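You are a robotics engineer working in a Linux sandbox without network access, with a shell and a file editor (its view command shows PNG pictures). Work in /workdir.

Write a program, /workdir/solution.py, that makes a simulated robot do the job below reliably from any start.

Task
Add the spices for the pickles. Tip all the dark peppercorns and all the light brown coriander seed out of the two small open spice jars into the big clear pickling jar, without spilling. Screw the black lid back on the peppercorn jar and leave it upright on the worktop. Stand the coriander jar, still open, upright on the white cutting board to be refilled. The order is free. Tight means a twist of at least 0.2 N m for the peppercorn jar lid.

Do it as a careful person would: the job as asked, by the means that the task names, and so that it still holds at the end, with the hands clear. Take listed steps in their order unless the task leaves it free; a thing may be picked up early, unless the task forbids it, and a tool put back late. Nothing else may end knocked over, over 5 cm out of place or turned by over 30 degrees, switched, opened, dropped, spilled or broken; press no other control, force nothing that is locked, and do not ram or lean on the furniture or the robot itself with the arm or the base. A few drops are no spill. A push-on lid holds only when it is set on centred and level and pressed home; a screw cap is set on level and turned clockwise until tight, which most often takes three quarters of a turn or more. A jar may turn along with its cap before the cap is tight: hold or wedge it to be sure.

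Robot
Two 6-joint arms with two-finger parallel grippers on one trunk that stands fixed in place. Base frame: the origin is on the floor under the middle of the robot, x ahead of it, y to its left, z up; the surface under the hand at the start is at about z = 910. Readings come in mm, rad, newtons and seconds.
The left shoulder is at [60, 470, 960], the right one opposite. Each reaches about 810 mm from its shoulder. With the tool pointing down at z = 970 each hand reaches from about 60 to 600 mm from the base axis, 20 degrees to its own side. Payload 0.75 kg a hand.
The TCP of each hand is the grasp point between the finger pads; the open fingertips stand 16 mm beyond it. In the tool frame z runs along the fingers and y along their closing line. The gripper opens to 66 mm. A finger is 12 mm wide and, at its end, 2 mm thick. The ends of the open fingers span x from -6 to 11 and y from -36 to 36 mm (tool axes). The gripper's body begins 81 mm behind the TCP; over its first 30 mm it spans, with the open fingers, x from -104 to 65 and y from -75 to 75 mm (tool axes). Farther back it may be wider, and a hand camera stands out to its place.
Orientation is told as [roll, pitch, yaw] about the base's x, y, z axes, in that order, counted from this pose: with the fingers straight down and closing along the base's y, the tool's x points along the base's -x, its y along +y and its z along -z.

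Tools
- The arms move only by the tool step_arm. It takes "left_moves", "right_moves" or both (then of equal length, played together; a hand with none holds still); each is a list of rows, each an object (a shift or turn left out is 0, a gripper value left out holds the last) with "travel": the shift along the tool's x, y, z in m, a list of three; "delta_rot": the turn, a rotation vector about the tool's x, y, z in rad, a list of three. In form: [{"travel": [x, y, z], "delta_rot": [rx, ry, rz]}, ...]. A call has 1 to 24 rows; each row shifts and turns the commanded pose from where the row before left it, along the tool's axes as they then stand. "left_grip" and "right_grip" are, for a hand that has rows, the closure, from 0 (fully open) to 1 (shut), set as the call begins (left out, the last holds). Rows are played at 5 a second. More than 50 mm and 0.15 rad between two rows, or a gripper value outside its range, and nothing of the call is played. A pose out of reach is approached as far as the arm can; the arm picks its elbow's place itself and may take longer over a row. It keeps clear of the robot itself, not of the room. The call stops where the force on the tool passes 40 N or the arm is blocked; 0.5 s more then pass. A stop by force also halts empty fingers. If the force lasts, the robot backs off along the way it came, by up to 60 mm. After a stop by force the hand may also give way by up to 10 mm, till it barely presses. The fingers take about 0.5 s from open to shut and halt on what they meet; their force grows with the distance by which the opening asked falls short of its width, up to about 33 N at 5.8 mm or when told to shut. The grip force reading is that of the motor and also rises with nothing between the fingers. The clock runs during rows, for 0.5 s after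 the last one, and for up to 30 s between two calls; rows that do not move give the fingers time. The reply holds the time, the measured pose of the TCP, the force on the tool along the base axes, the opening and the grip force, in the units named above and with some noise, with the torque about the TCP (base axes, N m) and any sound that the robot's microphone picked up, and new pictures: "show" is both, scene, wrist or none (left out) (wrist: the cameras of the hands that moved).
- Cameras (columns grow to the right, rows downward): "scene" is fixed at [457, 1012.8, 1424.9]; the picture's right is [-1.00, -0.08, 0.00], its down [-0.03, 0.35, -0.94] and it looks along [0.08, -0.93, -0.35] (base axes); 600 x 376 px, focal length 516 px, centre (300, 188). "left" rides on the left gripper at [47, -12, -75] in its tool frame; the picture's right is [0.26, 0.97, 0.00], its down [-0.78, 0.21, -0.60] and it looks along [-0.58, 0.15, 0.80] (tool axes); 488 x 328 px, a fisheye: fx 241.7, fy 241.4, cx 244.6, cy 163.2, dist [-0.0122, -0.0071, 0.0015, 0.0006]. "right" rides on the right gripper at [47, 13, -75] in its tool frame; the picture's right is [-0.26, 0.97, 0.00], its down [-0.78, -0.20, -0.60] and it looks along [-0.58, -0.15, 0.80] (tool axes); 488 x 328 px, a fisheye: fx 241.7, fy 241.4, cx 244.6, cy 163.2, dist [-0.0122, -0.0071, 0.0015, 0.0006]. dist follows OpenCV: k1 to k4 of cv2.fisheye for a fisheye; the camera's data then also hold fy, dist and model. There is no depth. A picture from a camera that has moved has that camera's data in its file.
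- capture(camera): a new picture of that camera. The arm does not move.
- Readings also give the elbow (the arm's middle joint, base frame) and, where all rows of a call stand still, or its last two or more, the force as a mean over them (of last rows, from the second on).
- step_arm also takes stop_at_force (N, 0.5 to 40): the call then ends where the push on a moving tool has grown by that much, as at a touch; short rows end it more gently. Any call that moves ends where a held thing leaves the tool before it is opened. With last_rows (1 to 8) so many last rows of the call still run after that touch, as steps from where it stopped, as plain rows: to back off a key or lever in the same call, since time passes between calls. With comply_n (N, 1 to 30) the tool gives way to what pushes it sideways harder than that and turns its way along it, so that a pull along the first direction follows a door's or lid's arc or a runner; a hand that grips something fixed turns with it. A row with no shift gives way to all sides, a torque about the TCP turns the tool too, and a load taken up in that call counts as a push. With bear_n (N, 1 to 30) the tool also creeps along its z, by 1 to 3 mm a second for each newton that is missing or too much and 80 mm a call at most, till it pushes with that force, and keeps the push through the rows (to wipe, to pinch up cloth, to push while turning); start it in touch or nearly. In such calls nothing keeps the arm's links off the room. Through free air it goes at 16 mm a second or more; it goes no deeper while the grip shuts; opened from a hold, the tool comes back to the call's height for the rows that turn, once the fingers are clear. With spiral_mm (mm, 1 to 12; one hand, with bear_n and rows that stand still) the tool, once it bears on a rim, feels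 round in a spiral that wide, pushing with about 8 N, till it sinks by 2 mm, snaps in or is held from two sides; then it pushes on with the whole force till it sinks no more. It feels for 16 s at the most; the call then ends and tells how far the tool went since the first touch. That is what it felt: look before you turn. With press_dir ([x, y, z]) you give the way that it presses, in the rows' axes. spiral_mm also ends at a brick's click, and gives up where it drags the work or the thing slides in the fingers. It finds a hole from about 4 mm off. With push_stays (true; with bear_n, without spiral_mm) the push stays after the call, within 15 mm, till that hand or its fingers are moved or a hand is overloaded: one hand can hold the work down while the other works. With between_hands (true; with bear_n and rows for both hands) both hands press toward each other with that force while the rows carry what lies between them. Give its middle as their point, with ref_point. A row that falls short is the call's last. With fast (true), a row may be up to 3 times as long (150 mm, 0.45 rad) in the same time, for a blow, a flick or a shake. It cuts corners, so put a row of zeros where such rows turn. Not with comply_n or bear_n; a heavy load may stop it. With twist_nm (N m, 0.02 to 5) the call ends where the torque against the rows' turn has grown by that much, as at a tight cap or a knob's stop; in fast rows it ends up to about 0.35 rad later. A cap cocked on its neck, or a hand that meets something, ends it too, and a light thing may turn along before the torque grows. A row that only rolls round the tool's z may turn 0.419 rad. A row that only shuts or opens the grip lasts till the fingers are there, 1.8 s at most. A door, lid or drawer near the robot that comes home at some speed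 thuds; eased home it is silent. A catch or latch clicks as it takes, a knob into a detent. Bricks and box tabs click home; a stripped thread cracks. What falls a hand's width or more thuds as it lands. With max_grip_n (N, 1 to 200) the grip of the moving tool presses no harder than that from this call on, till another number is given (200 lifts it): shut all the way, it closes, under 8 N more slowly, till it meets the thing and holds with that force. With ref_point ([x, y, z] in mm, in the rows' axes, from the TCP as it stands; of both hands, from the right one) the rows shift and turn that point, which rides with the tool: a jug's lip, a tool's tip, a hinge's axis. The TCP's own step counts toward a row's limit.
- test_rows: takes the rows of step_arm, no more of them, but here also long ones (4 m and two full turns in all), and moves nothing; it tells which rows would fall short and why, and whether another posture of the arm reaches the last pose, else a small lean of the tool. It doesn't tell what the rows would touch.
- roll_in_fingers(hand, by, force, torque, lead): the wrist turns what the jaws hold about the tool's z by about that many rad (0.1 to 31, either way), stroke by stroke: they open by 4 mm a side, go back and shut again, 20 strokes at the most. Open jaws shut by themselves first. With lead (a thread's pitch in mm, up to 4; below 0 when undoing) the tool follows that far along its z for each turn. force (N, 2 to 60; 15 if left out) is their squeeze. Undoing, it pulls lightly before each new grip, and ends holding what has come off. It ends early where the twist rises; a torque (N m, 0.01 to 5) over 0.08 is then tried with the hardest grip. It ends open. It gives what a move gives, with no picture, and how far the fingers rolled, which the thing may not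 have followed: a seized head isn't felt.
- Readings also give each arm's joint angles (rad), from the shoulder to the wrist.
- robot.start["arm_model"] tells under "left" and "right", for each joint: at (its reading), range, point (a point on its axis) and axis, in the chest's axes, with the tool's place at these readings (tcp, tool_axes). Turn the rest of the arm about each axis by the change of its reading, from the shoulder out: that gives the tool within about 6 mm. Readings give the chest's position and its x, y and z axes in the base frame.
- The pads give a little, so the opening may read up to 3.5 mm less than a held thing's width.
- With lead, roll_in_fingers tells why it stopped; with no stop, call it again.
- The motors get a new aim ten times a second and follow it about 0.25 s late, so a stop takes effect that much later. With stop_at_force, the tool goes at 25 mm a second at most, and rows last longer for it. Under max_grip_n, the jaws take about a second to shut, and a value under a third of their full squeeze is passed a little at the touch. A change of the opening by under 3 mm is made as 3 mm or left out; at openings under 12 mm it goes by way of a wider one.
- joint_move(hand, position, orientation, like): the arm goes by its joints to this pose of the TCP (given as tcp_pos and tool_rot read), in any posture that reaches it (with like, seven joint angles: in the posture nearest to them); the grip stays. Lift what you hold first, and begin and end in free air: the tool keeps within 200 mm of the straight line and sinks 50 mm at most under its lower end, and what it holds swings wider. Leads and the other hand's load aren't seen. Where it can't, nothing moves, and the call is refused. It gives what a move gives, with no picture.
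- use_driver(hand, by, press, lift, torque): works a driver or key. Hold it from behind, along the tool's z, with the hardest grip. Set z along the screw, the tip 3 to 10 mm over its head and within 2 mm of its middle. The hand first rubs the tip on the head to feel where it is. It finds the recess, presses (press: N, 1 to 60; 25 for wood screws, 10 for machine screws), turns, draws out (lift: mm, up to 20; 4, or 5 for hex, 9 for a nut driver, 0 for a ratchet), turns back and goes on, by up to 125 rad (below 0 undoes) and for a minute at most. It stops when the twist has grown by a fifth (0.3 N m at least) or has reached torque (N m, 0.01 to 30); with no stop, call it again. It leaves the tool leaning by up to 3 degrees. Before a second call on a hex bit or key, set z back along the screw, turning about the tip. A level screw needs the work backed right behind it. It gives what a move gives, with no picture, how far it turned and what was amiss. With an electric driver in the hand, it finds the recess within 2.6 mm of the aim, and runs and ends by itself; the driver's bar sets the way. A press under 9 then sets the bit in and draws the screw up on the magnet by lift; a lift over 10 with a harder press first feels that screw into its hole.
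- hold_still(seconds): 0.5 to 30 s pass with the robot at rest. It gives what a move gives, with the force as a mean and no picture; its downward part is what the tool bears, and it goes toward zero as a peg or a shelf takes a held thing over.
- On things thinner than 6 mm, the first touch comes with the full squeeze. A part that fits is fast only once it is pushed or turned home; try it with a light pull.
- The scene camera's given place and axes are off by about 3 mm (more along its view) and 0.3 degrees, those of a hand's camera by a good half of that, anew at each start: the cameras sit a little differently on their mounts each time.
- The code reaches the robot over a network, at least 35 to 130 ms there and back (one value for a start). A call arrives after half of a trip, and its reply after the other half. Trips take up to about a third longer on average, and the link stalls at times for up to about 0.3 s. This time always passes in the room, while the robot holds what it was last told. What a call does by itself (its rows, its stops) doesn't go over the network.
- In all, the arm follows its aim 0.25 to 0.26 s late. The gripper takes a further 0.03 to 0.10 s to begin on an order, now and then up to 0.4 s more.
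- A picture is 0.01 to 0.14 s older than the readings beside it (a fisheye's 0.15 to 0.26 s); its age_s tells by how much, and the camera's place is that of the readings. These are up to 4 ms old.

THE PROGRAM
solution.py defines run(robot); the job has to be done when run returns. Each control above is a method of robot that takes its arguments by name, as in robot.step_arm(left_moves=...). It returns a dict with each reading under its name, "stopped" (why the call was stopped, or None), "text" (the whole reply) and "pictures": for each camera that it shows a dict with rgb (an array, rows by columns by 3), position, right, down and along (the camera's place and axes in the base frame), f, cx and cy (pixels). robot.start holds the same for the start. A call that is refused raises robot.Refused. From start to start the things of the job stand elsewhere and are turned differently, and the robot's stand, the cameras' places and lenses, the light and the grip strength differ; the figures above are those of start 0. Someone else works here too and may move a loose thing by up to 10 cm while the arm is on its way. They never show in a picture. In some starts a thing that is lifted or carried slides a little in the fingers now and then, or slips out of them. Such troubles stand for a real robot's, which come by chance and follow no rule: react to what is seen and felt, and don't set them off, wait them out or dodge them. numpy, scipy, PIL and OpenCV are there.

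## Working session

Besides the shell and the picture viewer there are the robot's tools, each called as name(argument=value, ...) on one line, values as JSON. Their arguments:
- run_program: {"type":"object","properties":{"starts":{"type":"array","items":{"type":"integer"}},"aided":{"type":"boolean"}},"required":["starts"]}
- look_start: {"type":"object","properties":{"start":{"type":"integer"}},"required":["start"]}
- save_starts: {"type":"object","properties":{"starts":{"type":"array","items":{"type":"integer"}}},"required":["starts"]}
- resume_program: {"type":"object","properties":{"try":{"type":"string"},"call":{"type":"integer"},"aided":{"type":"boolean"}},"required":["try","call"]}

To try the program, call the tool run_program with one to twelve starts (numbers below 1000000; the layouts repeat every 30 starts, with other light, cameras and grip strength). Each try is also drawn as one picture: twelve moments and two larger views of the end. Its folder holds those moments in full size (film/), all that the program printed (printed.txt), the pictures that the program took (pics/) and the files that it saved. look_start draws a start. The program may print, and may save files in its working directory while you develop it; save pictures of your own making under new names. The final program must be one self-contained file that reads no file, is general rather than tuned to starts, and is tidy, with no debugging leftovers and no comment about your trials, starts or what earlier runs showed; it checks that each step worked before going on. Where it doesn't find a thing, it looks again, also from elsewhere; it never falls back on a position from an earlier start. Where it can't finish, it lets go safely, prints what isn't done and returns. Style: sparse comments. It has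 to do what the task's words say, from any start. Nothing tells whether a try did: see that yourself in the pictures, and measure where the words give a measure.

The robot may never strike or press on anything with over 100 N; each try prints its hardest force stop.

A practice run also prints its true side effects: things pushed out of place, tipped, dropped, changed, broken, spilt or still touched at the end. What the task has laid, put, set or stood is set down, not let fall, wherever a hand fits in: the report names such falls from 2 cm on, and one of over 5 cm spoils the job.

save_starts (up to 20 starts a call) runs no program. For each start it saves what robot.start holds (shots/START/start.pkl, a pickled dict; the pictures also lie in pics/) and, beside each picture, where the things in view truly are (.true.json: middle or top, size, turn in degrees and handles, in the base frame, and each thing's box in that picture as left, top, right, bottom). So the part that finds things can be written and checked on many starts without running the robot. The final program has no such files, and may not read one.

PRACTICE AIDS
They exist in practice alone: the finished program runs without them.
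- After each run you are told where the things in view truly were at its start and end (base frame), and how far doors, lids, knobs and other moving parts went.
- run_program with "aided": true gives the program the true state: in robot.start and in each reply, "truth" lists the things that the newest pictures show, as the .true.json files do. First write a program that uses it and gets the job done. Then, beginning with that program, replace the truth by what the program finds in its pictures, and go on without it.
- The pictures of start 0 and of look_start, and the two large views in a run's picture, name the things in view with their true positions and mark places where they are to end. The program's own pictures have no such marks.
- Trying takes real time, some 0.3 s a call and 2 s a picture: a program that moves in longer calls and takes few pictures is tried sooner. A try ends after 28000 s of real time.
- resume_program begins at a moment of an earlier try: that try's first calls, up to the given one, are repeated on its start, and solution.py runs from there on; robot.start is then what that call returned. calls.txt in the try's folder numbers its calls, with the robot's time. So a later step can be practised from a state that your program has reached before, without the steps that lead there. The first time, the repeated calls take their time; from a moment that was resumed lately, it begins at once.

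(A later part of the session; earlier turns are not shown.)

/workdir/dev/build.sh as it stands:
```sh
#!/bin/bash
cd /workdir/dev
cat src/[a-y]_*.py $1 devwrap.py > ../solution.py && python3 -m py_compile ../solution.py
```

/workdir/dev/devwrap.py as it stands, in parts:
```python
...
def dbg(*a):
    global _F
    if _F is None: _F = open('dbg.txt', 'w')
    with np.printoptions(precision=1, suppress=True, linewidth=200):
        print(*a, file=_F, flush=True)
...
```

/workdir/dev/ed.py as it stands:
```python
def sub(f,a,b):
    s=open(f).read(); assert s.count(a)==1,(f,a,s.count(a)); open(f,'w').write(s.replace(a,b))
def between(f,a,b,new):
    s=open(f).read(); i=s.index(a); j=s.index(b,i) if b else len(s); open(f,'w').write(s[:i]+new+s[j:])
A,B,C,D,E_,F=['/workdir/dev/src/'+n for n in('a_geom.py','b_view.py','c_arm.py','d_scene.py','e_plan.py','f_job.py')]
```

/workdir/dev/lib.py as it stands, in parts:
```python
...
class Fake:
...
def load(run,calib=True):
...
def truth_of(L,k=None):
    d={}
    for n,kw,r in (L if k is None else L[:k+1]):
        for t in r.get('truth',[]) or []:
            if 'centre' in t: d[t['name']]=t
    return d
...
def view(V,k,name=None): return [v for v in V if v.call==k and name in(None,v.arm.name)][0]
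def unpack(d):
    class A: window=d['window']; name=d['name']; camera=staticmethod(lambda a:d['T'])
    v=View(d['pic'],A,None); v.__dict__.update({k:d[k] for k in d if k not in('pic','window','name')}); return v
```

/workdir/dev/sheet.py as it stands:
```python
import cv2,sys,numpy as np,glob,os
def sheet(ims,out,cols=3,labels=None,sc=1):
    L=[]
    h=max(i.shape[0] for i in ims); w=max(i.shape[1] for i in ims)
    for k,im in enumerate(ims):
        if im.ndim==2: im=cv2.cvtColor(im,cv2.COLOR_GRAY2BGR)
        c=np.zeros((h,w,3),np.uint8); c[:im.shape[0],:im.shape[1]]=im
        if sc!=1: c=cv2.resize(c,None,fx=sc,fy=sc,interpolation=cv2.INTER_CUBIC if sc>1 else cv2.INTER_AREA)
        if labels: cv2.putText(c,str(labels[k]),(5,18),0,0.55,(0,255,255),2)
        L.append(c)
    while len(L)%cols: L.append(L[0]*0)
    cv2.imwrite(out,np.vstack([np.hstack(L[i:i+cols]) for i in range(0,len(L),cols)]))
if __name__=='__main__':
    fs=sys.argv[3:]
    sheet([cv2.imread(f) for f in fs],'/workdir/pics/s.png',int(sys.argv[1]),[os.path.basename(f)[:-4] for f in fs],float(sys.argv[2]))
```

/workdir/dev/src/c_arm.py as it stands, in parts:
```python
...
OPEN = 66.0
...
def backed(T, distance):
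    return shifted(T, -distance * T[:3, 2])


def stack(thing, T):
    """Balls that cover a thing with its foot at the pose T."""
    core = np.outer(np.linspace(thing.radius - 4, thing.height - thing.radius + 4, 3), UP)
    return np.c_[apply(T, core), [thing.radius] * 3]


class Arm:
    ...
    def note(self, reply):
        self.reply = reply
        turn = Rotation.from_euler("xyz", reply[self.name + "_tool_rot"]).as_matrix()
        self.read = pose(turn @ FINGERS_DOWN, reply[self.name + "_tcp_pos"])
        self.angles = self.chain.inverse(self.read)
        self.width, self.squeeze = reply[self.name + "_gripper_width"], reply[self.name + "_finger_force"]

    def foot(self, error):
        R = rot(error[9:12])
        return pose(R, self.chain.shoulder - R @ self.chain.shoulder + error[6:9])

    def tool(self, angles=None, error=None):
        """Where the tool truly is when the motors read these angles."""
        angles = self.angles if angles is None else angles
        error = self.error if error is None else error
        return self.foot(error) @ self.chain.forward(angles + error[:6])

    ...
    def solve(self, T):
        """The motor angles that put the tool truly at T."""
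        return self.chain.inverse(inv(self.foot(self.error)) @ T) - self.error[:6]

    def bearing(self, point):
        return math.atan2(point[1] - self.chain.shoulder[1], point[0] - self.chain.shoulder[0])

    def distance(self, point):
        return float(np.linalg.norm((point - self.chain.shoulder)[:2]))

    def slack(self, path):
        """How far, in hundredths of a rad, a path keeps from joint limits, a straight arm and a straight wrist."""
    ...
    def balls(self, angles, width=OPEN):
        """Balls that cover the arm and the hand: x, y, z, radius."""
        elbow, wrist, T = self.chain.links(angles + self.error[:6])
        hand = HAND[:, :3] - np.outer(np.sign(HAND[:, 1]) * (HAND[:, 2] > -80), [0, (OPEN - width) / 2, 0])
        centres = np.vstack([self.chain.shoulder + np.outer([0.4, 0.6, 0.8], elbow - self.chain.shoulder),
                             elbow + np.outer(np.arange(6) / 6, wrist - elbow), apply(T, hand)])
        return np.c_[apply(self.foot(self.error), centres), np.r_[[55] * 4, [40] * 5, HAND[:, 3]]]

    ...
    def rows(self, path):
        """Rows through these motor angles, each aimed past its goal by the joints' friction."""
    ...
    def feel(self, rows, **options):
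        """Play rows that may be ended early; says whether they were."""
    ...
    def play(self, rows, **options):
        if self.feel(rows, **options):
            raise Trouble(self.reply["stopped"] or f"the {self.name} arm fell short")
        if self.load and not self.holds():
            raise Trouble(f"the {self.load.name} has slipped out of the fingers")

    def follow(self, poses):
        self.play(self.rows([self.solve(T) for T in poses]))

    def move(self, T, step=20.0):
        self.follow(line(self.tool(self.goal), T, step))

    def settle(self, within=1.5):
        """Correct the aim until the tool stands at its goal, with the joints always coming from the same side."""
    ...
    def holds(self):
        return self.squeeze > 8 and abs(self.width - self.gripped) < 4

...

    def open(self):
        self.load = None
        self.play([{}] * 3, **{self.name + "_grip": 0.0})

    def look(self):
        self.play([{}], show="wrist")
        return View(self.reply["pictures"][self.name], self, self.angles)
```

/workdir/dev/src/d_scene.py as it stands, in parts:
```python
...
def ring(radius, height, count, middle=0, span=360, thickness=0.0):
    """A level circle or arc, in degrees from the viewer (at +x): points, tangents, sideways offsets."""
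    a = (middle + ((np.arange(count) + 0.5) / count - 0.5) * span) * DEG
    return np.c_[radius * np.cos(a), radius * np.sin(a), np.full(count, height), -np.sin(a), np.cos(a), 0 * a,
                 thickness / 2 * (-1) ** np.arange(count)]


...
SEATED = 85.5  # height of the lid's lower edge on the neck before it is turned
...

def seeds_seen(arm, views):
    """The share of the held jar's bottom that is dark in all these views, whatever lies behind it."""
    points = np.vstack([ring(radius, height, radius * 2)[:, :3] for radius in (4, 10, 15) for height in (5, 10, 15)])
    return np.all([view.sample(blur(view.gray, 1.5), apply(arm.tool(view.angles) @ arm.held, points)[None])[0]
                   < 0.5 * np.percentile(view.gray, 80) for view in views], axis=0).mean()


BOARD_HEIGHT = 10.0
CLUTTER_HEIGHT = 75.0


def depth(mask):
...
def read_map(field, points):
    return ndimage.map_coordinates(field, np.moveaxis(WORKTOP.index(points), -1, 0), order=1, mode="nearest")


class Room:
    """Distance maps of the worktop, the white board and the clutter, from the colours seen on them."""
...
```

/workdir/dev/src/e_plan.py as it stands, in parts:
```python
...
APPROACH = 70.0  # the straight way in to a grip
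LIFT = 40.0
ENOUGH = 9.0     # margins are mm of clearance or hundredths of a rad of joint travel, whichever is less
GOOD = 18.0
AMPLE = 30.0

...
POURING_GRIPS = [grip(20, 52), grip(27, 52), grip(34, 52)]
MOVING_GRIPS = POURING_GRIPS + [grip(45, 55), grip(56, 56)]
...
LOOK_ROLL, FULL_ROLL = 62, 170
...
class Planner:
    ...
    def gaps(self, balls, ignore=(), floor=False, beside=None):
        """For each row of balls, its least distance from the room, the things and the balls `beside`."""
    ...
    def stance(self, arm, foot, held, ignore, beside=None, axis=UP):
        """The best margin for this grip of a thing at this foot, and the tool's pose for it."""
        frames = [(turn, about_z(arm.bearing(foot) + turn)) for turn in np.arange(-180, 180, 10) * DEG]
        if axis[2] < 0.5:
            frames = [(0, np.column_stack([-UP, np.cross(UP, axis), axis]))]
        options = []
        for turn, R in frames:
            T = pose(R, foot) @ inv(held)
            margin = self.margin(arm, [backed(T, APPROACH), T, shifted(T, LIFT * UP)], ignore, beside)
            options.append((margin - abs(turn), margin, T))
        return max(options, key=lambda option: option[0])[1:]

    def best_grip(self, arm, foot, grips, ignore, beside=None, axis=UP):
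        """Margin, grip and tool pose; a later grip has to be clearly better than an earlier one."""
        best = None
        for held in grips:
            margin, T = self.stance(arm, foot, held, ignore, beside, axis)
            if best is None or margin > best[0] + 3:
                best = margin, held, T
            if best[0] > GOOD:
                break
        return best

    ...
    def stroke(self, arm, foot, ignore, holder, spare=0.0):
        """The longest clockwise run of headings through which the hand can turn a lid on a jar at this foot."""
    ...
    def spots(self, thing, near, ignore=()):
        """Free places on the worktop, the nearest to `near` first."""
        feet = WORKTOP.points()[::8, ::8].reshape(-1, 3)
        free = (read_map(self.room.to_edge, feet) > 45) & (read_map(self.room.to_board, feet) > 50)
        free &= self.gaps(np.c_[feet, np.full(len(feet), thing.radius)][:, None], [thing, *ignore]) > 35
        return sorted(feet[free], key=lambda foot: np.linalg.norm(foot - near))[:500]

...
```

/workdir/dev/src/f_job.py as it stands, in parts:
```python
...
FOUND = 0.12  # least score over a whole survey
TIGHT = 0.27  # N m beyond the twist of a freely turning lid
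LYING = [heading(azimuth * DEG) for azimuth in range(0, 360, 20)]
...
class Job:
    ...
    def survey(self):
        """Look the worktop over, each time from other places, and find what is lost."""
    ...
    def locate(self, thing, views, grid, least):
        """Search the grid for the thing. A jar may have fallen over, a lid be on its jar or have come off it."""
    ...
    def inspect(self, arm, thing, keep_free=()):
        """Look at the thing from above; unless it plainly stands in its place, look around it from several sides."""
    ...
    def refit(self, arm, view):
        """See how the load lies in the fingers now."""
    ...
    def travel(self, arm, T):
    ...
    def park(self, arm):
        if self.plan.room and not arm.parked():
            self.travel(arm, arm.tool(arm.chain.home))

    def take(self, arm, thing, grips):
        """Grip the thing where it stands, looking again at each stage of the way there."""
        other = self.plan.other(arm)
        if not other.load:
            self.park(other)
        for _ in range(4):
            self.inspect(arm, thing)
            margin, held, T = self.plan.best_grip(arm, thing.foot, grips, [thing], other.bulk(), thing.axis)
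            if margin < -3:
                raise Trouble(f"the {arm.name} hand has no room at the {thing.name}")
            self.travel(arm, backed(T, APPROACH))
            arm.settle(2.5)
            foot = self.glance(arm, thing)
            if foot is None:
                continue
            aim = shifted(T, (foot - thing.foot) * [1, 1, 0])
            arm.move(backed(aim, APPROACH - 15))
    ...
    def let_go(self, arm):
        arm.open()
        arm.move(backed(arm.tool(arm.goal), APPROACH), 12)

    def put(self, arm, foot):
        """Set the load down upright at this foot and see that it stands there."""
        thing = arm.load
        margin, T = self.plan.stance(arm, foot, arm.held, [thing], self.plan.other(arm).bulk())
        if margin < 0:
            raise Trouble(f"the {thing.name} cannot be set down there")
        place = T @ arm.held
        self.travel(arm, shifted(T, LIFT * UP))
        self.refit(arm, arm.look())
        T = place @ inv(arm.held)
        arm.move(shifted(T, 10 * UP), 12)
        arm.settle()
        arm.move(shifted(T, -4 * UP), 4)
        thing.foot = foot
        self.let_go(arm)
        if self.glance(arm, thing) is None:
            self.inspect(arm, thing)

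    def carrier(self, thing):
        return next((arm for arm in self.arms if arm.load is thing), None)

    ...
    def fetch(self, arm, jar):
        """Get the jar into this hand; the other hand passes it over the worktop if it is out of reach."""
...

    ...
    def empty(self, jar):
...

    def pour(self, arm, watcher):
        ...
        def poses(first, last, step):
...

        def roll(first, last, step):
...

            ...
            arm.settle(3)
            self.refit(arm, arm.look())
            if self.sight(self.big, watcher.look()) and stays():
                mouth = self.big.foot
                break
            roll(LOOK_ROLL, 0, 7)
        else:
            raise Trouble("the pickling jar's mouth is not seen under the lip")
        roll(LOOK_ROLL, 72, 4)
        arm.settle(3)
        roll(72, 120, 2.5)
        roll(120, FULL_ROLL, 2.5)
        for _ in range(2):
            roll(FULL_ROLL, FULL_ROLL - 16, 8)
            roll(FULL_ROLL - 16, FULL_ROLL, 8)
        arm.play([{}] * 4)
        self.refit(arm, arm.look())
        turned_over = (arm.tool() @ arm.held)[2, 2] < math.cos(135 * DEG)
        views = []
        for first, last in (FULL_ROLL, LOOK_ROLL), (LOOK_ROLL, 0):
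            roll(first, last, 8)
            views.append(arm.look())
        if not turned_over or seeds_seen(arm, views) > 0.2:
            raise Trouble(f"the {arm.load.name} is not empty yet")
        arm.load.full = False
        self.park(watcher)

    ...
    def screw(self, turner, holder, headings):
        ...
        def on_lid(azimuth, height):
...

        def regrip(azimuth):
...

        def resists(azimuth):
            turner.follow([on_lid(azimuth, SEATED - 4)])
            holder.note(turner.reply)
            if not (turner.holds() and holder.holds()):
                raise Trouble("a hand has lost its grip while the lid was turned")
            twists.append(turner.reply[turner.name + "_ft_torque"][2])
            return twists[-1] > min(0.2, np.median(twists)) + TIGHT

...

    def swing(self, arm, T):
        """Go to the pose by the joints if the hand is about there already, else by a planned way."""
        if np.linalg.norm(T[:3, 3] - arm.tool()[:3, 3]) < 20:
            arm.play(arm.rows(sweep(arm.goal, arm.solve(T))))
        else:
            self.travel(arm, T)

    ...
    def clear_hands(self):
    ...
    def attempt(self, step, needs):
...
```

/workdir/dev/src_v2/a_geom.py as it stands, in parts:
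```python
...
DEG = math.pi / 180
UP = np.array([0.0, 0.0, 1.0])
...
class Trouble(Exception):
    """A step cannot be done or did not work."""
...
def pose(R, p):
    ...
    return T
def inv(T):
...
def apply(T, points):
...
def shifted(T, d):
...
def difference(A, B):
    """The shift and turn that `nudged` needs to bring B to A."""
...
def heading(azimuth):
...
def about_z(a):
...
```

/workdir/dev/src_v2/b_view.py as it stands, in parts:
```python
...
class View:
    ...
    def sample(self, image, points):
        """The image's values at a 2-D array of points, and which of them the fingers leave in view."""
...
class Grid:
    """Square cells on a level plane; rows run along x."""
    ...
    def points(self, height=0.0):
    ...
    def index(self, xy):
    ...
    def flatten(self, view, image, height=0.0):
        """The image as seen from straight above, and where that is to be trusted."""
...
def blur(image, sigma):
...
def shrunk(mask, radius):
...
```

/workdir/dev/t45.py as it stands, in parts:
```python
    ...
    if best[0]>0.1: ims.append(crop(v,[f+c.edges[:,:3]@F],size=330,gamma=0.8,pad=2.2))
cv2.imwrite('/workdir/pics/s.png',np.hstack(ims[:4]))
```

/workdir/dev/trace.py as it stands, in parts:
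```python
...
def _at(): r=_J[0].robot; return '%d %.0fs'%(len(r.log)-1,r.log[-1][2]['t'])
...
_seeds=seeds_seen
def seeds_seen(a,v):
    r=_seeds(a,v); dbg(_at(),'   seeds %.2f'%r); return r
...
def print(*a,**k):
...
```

```bash
cd /workdir/dev && cat > t47.py <<'E'
exec(open('lib.py').read())
L,arms,V=load('022_start23'); J=Job(Fake(L[0][2])); J.arms[:]=arms; R=J.plan.room=Room(V[:18],L[0][1]['specks'])
for t in J.things[:5]: J.locate(t,V[:18],Grid((200,-680),(760,560),4.),FOUND); print(t.name,t.foot)
c=J.coriander
for a in arms:
  for g in MOVING_GRIPS:
    o=[]
    for turn in np.arange(-180,180,5)*DEG:
        T=pose(about_z(a.bearing(c.foot)+turn),c.foot)@inv(g); path=[a.solve(P) for P in(backed(T,APPROACH),T,shifted(T,LIFT*UP))]
        if a.slack(path)>0:
            b=np.array([a.balls(q) for q in path]); o.append((round(J.plan.gaps(b,[c]).min()),round((a.bearing(c.foot)+turn)/DEG),round(J.plan.gaps(b,[c,J.big]).min()),round(a.slack(path))))
    print(a.name,sorted(o)[::-1][:3])
g=Grid((330,-150),(680,300),0.7); layers=[]
for v in V[:18]:
    col,seen=g.flatten(v,v.rgb,0); layers.append(np.ma.array(col,mask=np.dstack([~seen]*3)))
im=np.ma.median(np.ma.stack(layers),axis=0).filled(0).astype(np.uint8)[...,::-1].copy()
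cl=read_map(R.to_clutter,g.points())==0; im[cl&~shrunk(cl,1)]=(0,0,255)
for t in J.things[:5]: cv2.circle(im,tuple(int(x) for x in g.index(t.foot)[::-1]),int(t.radius/0.7),(0,255,0),1)
v=[v for v in V[18:]][0]
cv2.imwrite('/workdir/pics/s.png',np.hstack([im[::-1,::-1],cv2.resize(v.rgb[...,::-1],None,fx=500/328,fy=500/328)[:im.shape[0]]]))
E
export OMP_NUM_THREADS=1; python3 t47.py
```

```text
pickling jar [508.8 164.4 910. ]
green lid [360.4  14.5 910. ]
black lid [388.4 213.9 910. ]
coriander jar [522.5  49.8 910. ]
peppercorn jar [386.9 292.  910. ]
left [(-18, 18, -18, 35), (-19, 13, -10, 42), (-21, 8, -3, 48)]
left [(-16, 18, -16, 37), (-20, 13, -8, 43), (-21, 8, -1, 49)]
left [(-16, 18, -16, 37), (-21, 13, -7, 44), (-21, 8, -1, 49)]
left [(-21, 18, -21, 20), (-21, 13, -10, 39), (-21, 8, -2, 47)]
left [(-22, 8, -15, 18), (-22, 3, -6, 33), (-22, -2, 0, 42)]
right [(-4, 38, 1, 11), (-6, 33, 2, 22), (-6, 28, 4, 33)]
right [(-3, 43, -1, 2), (-4, 38, 1, 13), (-5, 33, 3, 24)]
right [(-2, 43, 0, 20), (-4, 48, -4, 17), (-4, 38, 2, 26)]
right [(-1, 43, 0, 40), (-3, 38, 3, 37), (-4, 48, -4, 41)]
right []Traceback (most recent call last):
  File "/workdir/dev/t47.py", line 20, in <module>
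    cv2.imwrite('/workdir/pics/s.png',np.hstack([im[::-1,::-1],cv2.resize(v.rgb[...,::-1],None,fx=500/328,fy=500/328)[:im.shape[0]]]))
                                      ~~~~~~~~~^^^^^^^^^^^^^^^^^^^^^^^^^^^^^^^^^^^^^^^^^^^^^^^^^^^^^^^^^^^^^^^^^^^^^^^^^^^^^^^^^^^^^^
    return _nx.concatenate(arrs, 1, dtype=dtype, casting=casting)
           ~~~~~~~~~~~~~~~^^^^^^^^^^^^^^^^^^^^^^^^^^^^^^^^^^^^^^^
ValueError: all the input array dimensions except for the concatenation axis must match exactly, but along dimension 0, the array at index 0 has size 501 and the array at index 1 has size 500
```

View /workdir/pics/s.png

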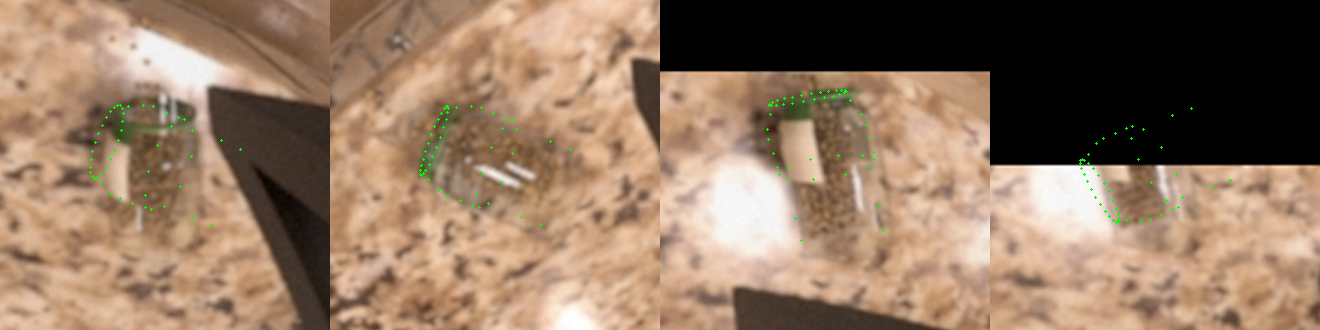

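```bash
cd /workdir/dev && sed -i 's/np.hstack(\[im\[::-1,::-1\],/np.hstack([im[::-1,::-1][:500],/' t47.py && export OMP_NUM_THREADS=1; python3 t47.py >/dev/null
```

```text
(no output)
```

View /workdir/pics/s.png

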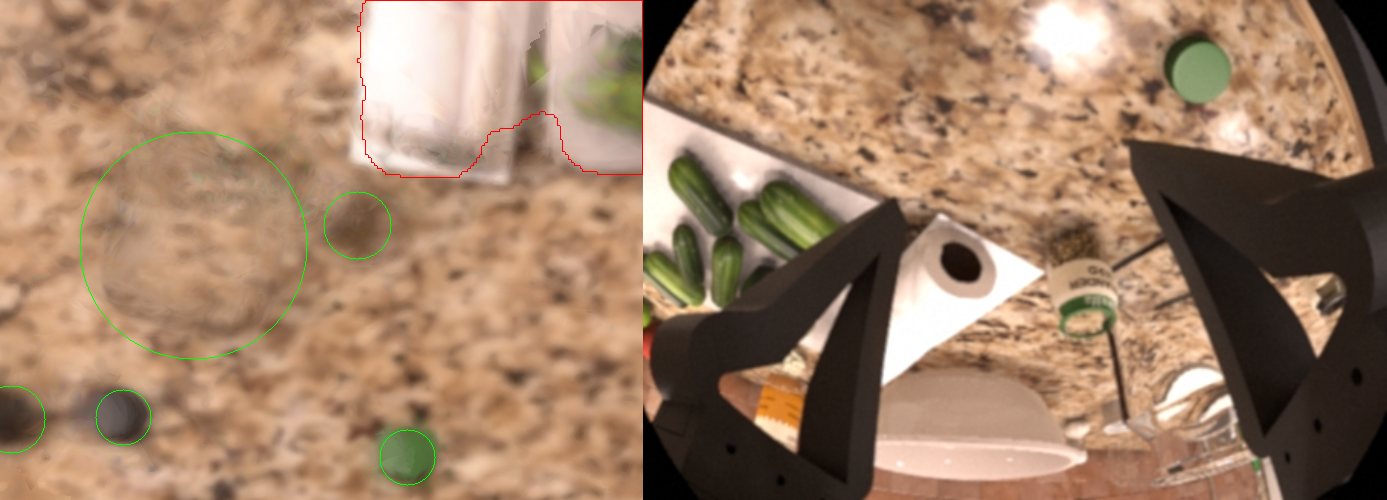

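```bash
cd /workdir/dev && python3 - <<'E'
import pickle
L=pickle.load(open('/workdir/runs/022_start5/log.pkl','rb'))
for i in 299,337: print([l for l in L[i][2]['text'].split('\n') if 'reach' in l])
E
cat > mkpour.py <<'E'
exec(open('lib.py').read())
run=sys.argv[1]; L,arms,V=load(run); D=open(f'/workdir/runs/{run}/dbg.txt').read().split('\n'); out=[]
def pack(v):
    r=L[v.call][2]; return dict(pic=r['pictures'][v.arm.name],T=v.T,tool=v.arm.tool(v.angles),window=v.arm.window,name=v.arm.name,call=v.call,width=v.width,truth=truth_of(L,v.call),run=run)
for l in D:
    if ' seeds ' in l:
        c=int(l.split()[0]); h=view(V,c).arm.name
        out.append([pack(v) for v in V if v.call<=c and v.arm.name==h][-4:])
pickle.dump(out,open(f'/workdir/runs/{run}/pour2.pkl','wb'))
E
export OMP_NUM_THREADS=1; for r in 4 14 19 16; do python3 mkpour.py 022_start$r; done
cat > t43.py <<'E'
exec(open('lib.py').read())
P=[o for f in sorted(glob.glob('/workdir/runs/0*/pour2.pkl')) for o in pickle.load(open(f,'rb')) if len(o)>=4]
pts=np.vstack([ring(radius, height, radius * 2)[:, :3] for radius in (4, 10, 15) for height in (5, 10, 15)])
def dark(d,th):
    v=unpack(d); return (v.sample(blur(v.gray,1.5),apply(v.tool@POURING_GRIPS[0],pts)[None])[0]<th*np.percentile(v.gray,80))[0]
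ims=[]
for o in P:
    print(o[0]['run'],o[0]['name'],*['%.2f %.2f |'%(dark(o[0],th).mean(),(dark(o[2],th)&dark(o[3],th)).mean()) for th in(.35,.4,.5)])
    if (dark(o[2],.5)&dark(o[3],.5)).mean()>.18: ims+=[unpack(d).rgb[:200,130:360,::-1] for d in(o[0],o[2],o[3])]
cv2.imwrite('/workdir/pics/s.png',np.hstack(ims[:6]))
E
python3 t43.py
```

```text
["left hand out of reach, approached as far as the arm can: row 1 (row 1: the arm can't take that pose from this posture; short by 0.0 mm and 0.052 rad)"]
["left hand out of reach, approached as far as the arm can: row 1 (row 1: the arm can't take that pose from this posture; short by 0.0 mm and 0.07 rad)"]
022_start14 left 0.35 0.00 | 0.44 0.00 | 0.59 0.00 |
022_start14 left 0.00 0.00 | 0.01 0.00 | 0.01 0.00 |
022_start14 left 0.90 0.00 | 0.95 0.00 | 0.99 0.00 |
022_start16 right 0.64 0.00 | 0.79 0.00 | 0.96 0.00 |
022_start16 left 0.90 0.01 | 0.95 0.01 | 0.98 0.04 |
022_start19 right 0.64 0.00 | 0.80 0.00 | 0.90 0.00 |
022_start19 left 0.91 0.01 | 0.97 0.02 | 0.99 0.05 |
022_start19 left 0.06 0.02 | 0.10 0.02 | 0.14 0.05 |
022_start19 left 0.04 0.01 | 0.09 0.02 | 0.13 0.05 |
022_start4 right 0.76 0.00 | 0.91 0.00 | 0.99 0.00 |
022_start4 left 0.89 0.02 | 0.95 0.02 | 0.99 0.05 |Traceback (most recent call last):
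  File "/workdir/dev/t43.py", line 10, in <module>
    cv2.imwrite('/workdir/pics/s.png',np.hstack(ims[:6]))
                                      ~~~~~~~~~^^^^^^^^^
    return _nx.concatenate(arrs, 1, dtype=dtype, casting=casting)
           ~~~~~~~~~~~~~~~^^^^^^^^^^^^^^^^^^^^^^^^^^^^^^^^^^^^^^^
ValueError: need at least one array to concatenate
```

View /workdir/pics/s.png

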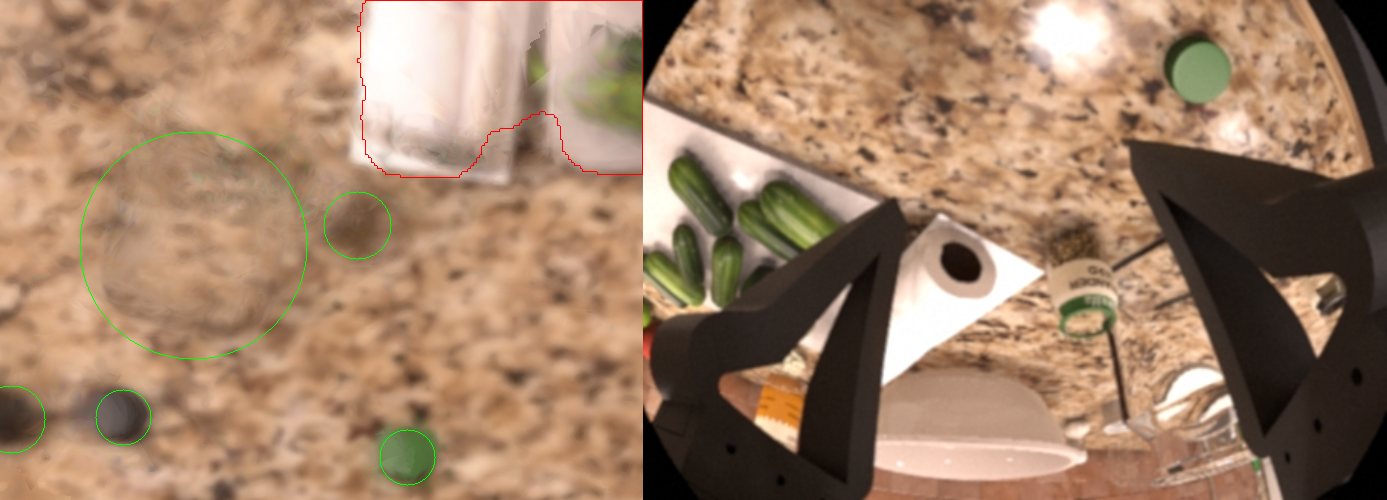

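```bash
cd /workdir/dev && python3 - <<'E'
from ed import *
between(D,"def seeds_seen(","BOARD_HEIGHT =",'''def seeds_seen(arm, views):
    """The share of the held jar's bottom that is dark in all these views, whatever lies behind it."""
    points = np.vstack([ring(radius, height, radius * 2)[:, :3] for radius in (4, 10, 15) for height in (5, 10, 15)])
    dark = True
    for view in views:
        gray, seen = view.sample(blur(view.gray, 1.5), apply(arm.tool(view.angles) @ arm.held, points)[None])
        dark = dark & seen & (gray < 0.45 * np.percentile(view.gray, 80))
    return dark.sum() / max(1, seen.sum())


''')
between(C,"        if self.load and not self.holds():","    def follow(",'''        if self.load and not self.holds():
            self.note(self.robot.hold_still(seconds=0.7))
            if not self.holds():
                raise Trouble(f"the {self.load.name} has slipped out of the fingers")

''')
between(C,"    def open(","    def look(",'''    def open(self):
        self.load = None
        for _ in range(3):
            self.feel([{}] * 3, **{self.name + "_grip": 0.0})
            if self.width > OPEN - 3:
                return
        raise Trouble(f"the {self.name} hand does not open")

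''')
between(E_,"        frames = [(turn, about_z(","    def best_grip(",'''        def option(turn):
            R = np.column_stack([-UP, np.cross(UP, axis), axis]) if axis[2] < 0.5 else about_z(arm.bearing(foot) + turn)
            T = pose(R, foot) @ inv(held)
            margin = self.margin(arm, [backed(T, APPROACH), T, shifted(T, LIFT * UP)], ignore, beside)
            return margin - abs(turn), turn, margin, T

        if axis[2] < 0.5:
            return option(0)[2:]
        turn = max(map(option, np.arange(-180, 180, 12) * DEG))[1]
        return max(map(option, turn + np.array([-8, -4, 0, 4, 8]) * DEG))[2:]

''')
sub(F,"if margin < -3:","if margin < TIGHTEST:")
sub(E_,"GOOD = 18.0\n","TIGHTEST = -5.0  # the balls and drums are larger than what they cover by more than this\nGOOD = 18.0\n")
between(F,"        roll(LOOK_ROLL, 72, 4)\n","        self.refit(arm, arm.look())\n        turned_over",'''        try:
            roll(LOOK_ROLL, 72, 4)
            arm.settle(3)
            roll(72, 120, 2.5)
            roll(120, FULL_ROLL, 2.5)
            for _ in range(2):
                roll(FULL_ROLL, FULL_ROLL - 16, 8)
                roll(FULL_ROLL - 16, FULL_ROLL, 8)
            arm.play([{}] * 4)
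        except Trouble:
            if arm.holds():
                misses = [np.linalg.norm(difference(T, arm.tool())[3:]) for T in poses(0, FULL_ROLL, 1)]
                roll(np.argmin(misses), 0, 7)
            raise
''')
between(F,"        def resists(azimuth):","    def swing(",'''        def stroke(azimuth, last):
            """Turn in steps that shrink as the twist grows; returns the heading at which the lid resists, or None."""
            step = 0.04
            while azimuth - step > last:
                azimuth -= step
                turner.feel(turner.rows([turner.solve(on_lid(azimuth, SEATED - 4))]))
                holder.note(turner.reply)
                if turner.reply["stopped"] or not (turner.holds() and holder.holds()):
                    raise Trouble(turner.reply["stopped"] or "a hand has lost its grip while the lid was turned")
                twists.append(turner.reply[turner.name + "_ft_torque"][2])
                twist = twists[-1] - np.clip(np.median(twists), 0.05, 0.15)
                if twist > TIGHT:
                    return azimuth
                step = 0.04 if twist > TIGHT / 2 else 0.14
            return None

        for count in range(14):
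            first = headings[len(headings) // 2 if resisted is not None and headings[0] - resisted < 0.5 else 0]
            last = headings[-1] if count else max(headings[-1], first - 90 * DEG)  # a grip across squares the lid
            if turner.width > OPEN - 3:
                regrip(first)
            before, resisted = resisted, stroke(first, last)
            jar.foot = np.r_[(turner.tool() @ turner.held)[:2, 3], jar.foot[2]]
            turner.open()
            turner.move(shifted(turner.tool(), 24 * UP), 8)
            if before is not None and resisted is not None:
                return
        raise Trouble("the lid does not become tight")

''')
sub(F,"TIGHT = 0.27 ","TIGHT = 0.3 ")
E
for r in 1 4 6 9 10 23; do python3 capsum.py 022_start$r | grep -v -E "PRINT|==" | tail -3 | cut -c1-130; done
```

```text
    14 11 10 15 9 15 11 12 12 8 9 6 10 9 8 9 14 6 8 4 5 10 |open hw46 rel321 z1000 t0 jt0
    16 16 12 16 11 8 13 12 14 20 31 43 45 |open hw46 rel229 z999 t0 jt0
    47 46 |open hw46 rel225 z999 t0 jt0 END w 66.1 f 0 hw 46.0 hf 30
    10 8 7 6 12 6 10 12 16 13 14 13 10 13 11 12 10 10 5 9 7 11 |open hw46 rel74 z1002 t2 jt2
    7 5 10 5 8 3 7 9 7 16 28 41 46 |open hw46 rel343 z1001 t1 jt1
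    43 41 |open hw46 rel339 z999 t1 jt1 END w 66.1 f 0 hw 45.8 hf 25
    12 13 11 12 8 15 12 12 12 12 8 12 13 11 7 12 14 14 4 4 7 4 |open hw46 rel329 z1000 t0 jt0
    18 16 13 12 12 10 12 11 11 15 34 40 47 |open hw46 rel237 z999 t0 jt0
    45 52 |open hw46 rel235 z999 t0 jt0 END w 66.0 f 0 hw 46.4 hf 32
    14 13 14 9 10 12 |open hw46 rel85 z1000 t0 jt0
    9 14 10 16 27 40 43 |open hw46 rel40 z999 t0 jt0
    43 47 |open hw46 rel36 z999 t0 jt0 END w 65.9 f 0 hw 45.8 hf 33
    6 7 8 7 8 7 9 6 9 9 7 7 9 8 10 7 9 7 11 8 22 30 |open hw46 rel1 z1001 t1 jt1
    34 38 42 |open hw46 rel349 z999 t1 jt1
    66 92 |open hw46 rel347 z999 t2 jt2 END w 66.1 f 0 hw 46.1 hf 32
    12 11 13 14 11 10 11 13 13 13 15 7 10 12 12 7 6 4 8 4 7 7 |open hw46 rel79 z1000 t0 jt0
    10 14 5 7 6 8 8 7 11 21 32 44 43 |open hw46 rel347 z999 t0 jt0
    49 46 |open hw46 rel343 z999 t0 jt0 END w 65.9 f 0 hw 45.8 hf 32
```

```bash
cd /workdir/dev && python3 - <<'E'
from ed import *
sub(F,"TIGHT = 0.3 ","TIGHT = 0.26 ")
E
cat > mode_lie.py <<'E'


LIMIT=640
def _lay(self,jar,rng):
    arm=self.carrier(jar); home=jar.foot.copy(); self.park(arm)
    for foot in self.plan.spots(jar,home+np.r_[rng.normal(0,35,2),0])[::3]:
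        axis=heading(rng.uniform(0,6.3)); f=foot+24*UP-46*axis
        if self.plan.gaps(np.array([[[*(f+k*axis),26] for k in(10,46,85)]]),[jar])[0]<15: continue
        m,T=self.plan.stance(arm,f,arm.held,[jar],axis=axis)
        if m>8: break
    full=jar.full; jar.full=False
    self.travel(arm,shifted(T,LIFT*UP)); arm.move(shifted(T,-2*UP),8); self.let_go(arm)
    jar.full=full; jar.foot,jar.axis=f,axis; self.park(arm)
    dbg(_at(),'LAID',jar.name,foot,'heading %.0f'%(math.atan2(axis[1],axis[0])/DEG),'full',full)
    jar.foot,jar.axis,jar.dropped=foot+np.r_[rng.normal(0,45,2),0],UP,True
def _do(self):
    self.survey(); rng=np.random.default_rng(int(self.pepper.foot[0]*10)); k=rng.integers(2)
    for n,jar in enumerate((self.coriander,self.pepper)):
        def get():
            if n==k: self.empty(jar)
            else: self.fetch(min(self.arms,key=lambda a:a.distance(jar.foot)),jar)
        self.attempt(get,[jar,self.big]); _lay(self,jar,rng)
    for jar in self.coriander,self.pepper:
        f=jar.foot
        try: self.inspect(min(self.arms,key=lambda a:a.distance(jar.foot)),jar)
        except Trouble as e: print(e)
        jar.foot,jar.axis,jar.lost=f,UP,True
    self.attempt(lambda:None,[self.coriander,self.pepper])
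    self.clear_hands(); return []
Job.do=_do
E
./build.sh "trace.py mode_lie.py"
```

```text
(no output)
```

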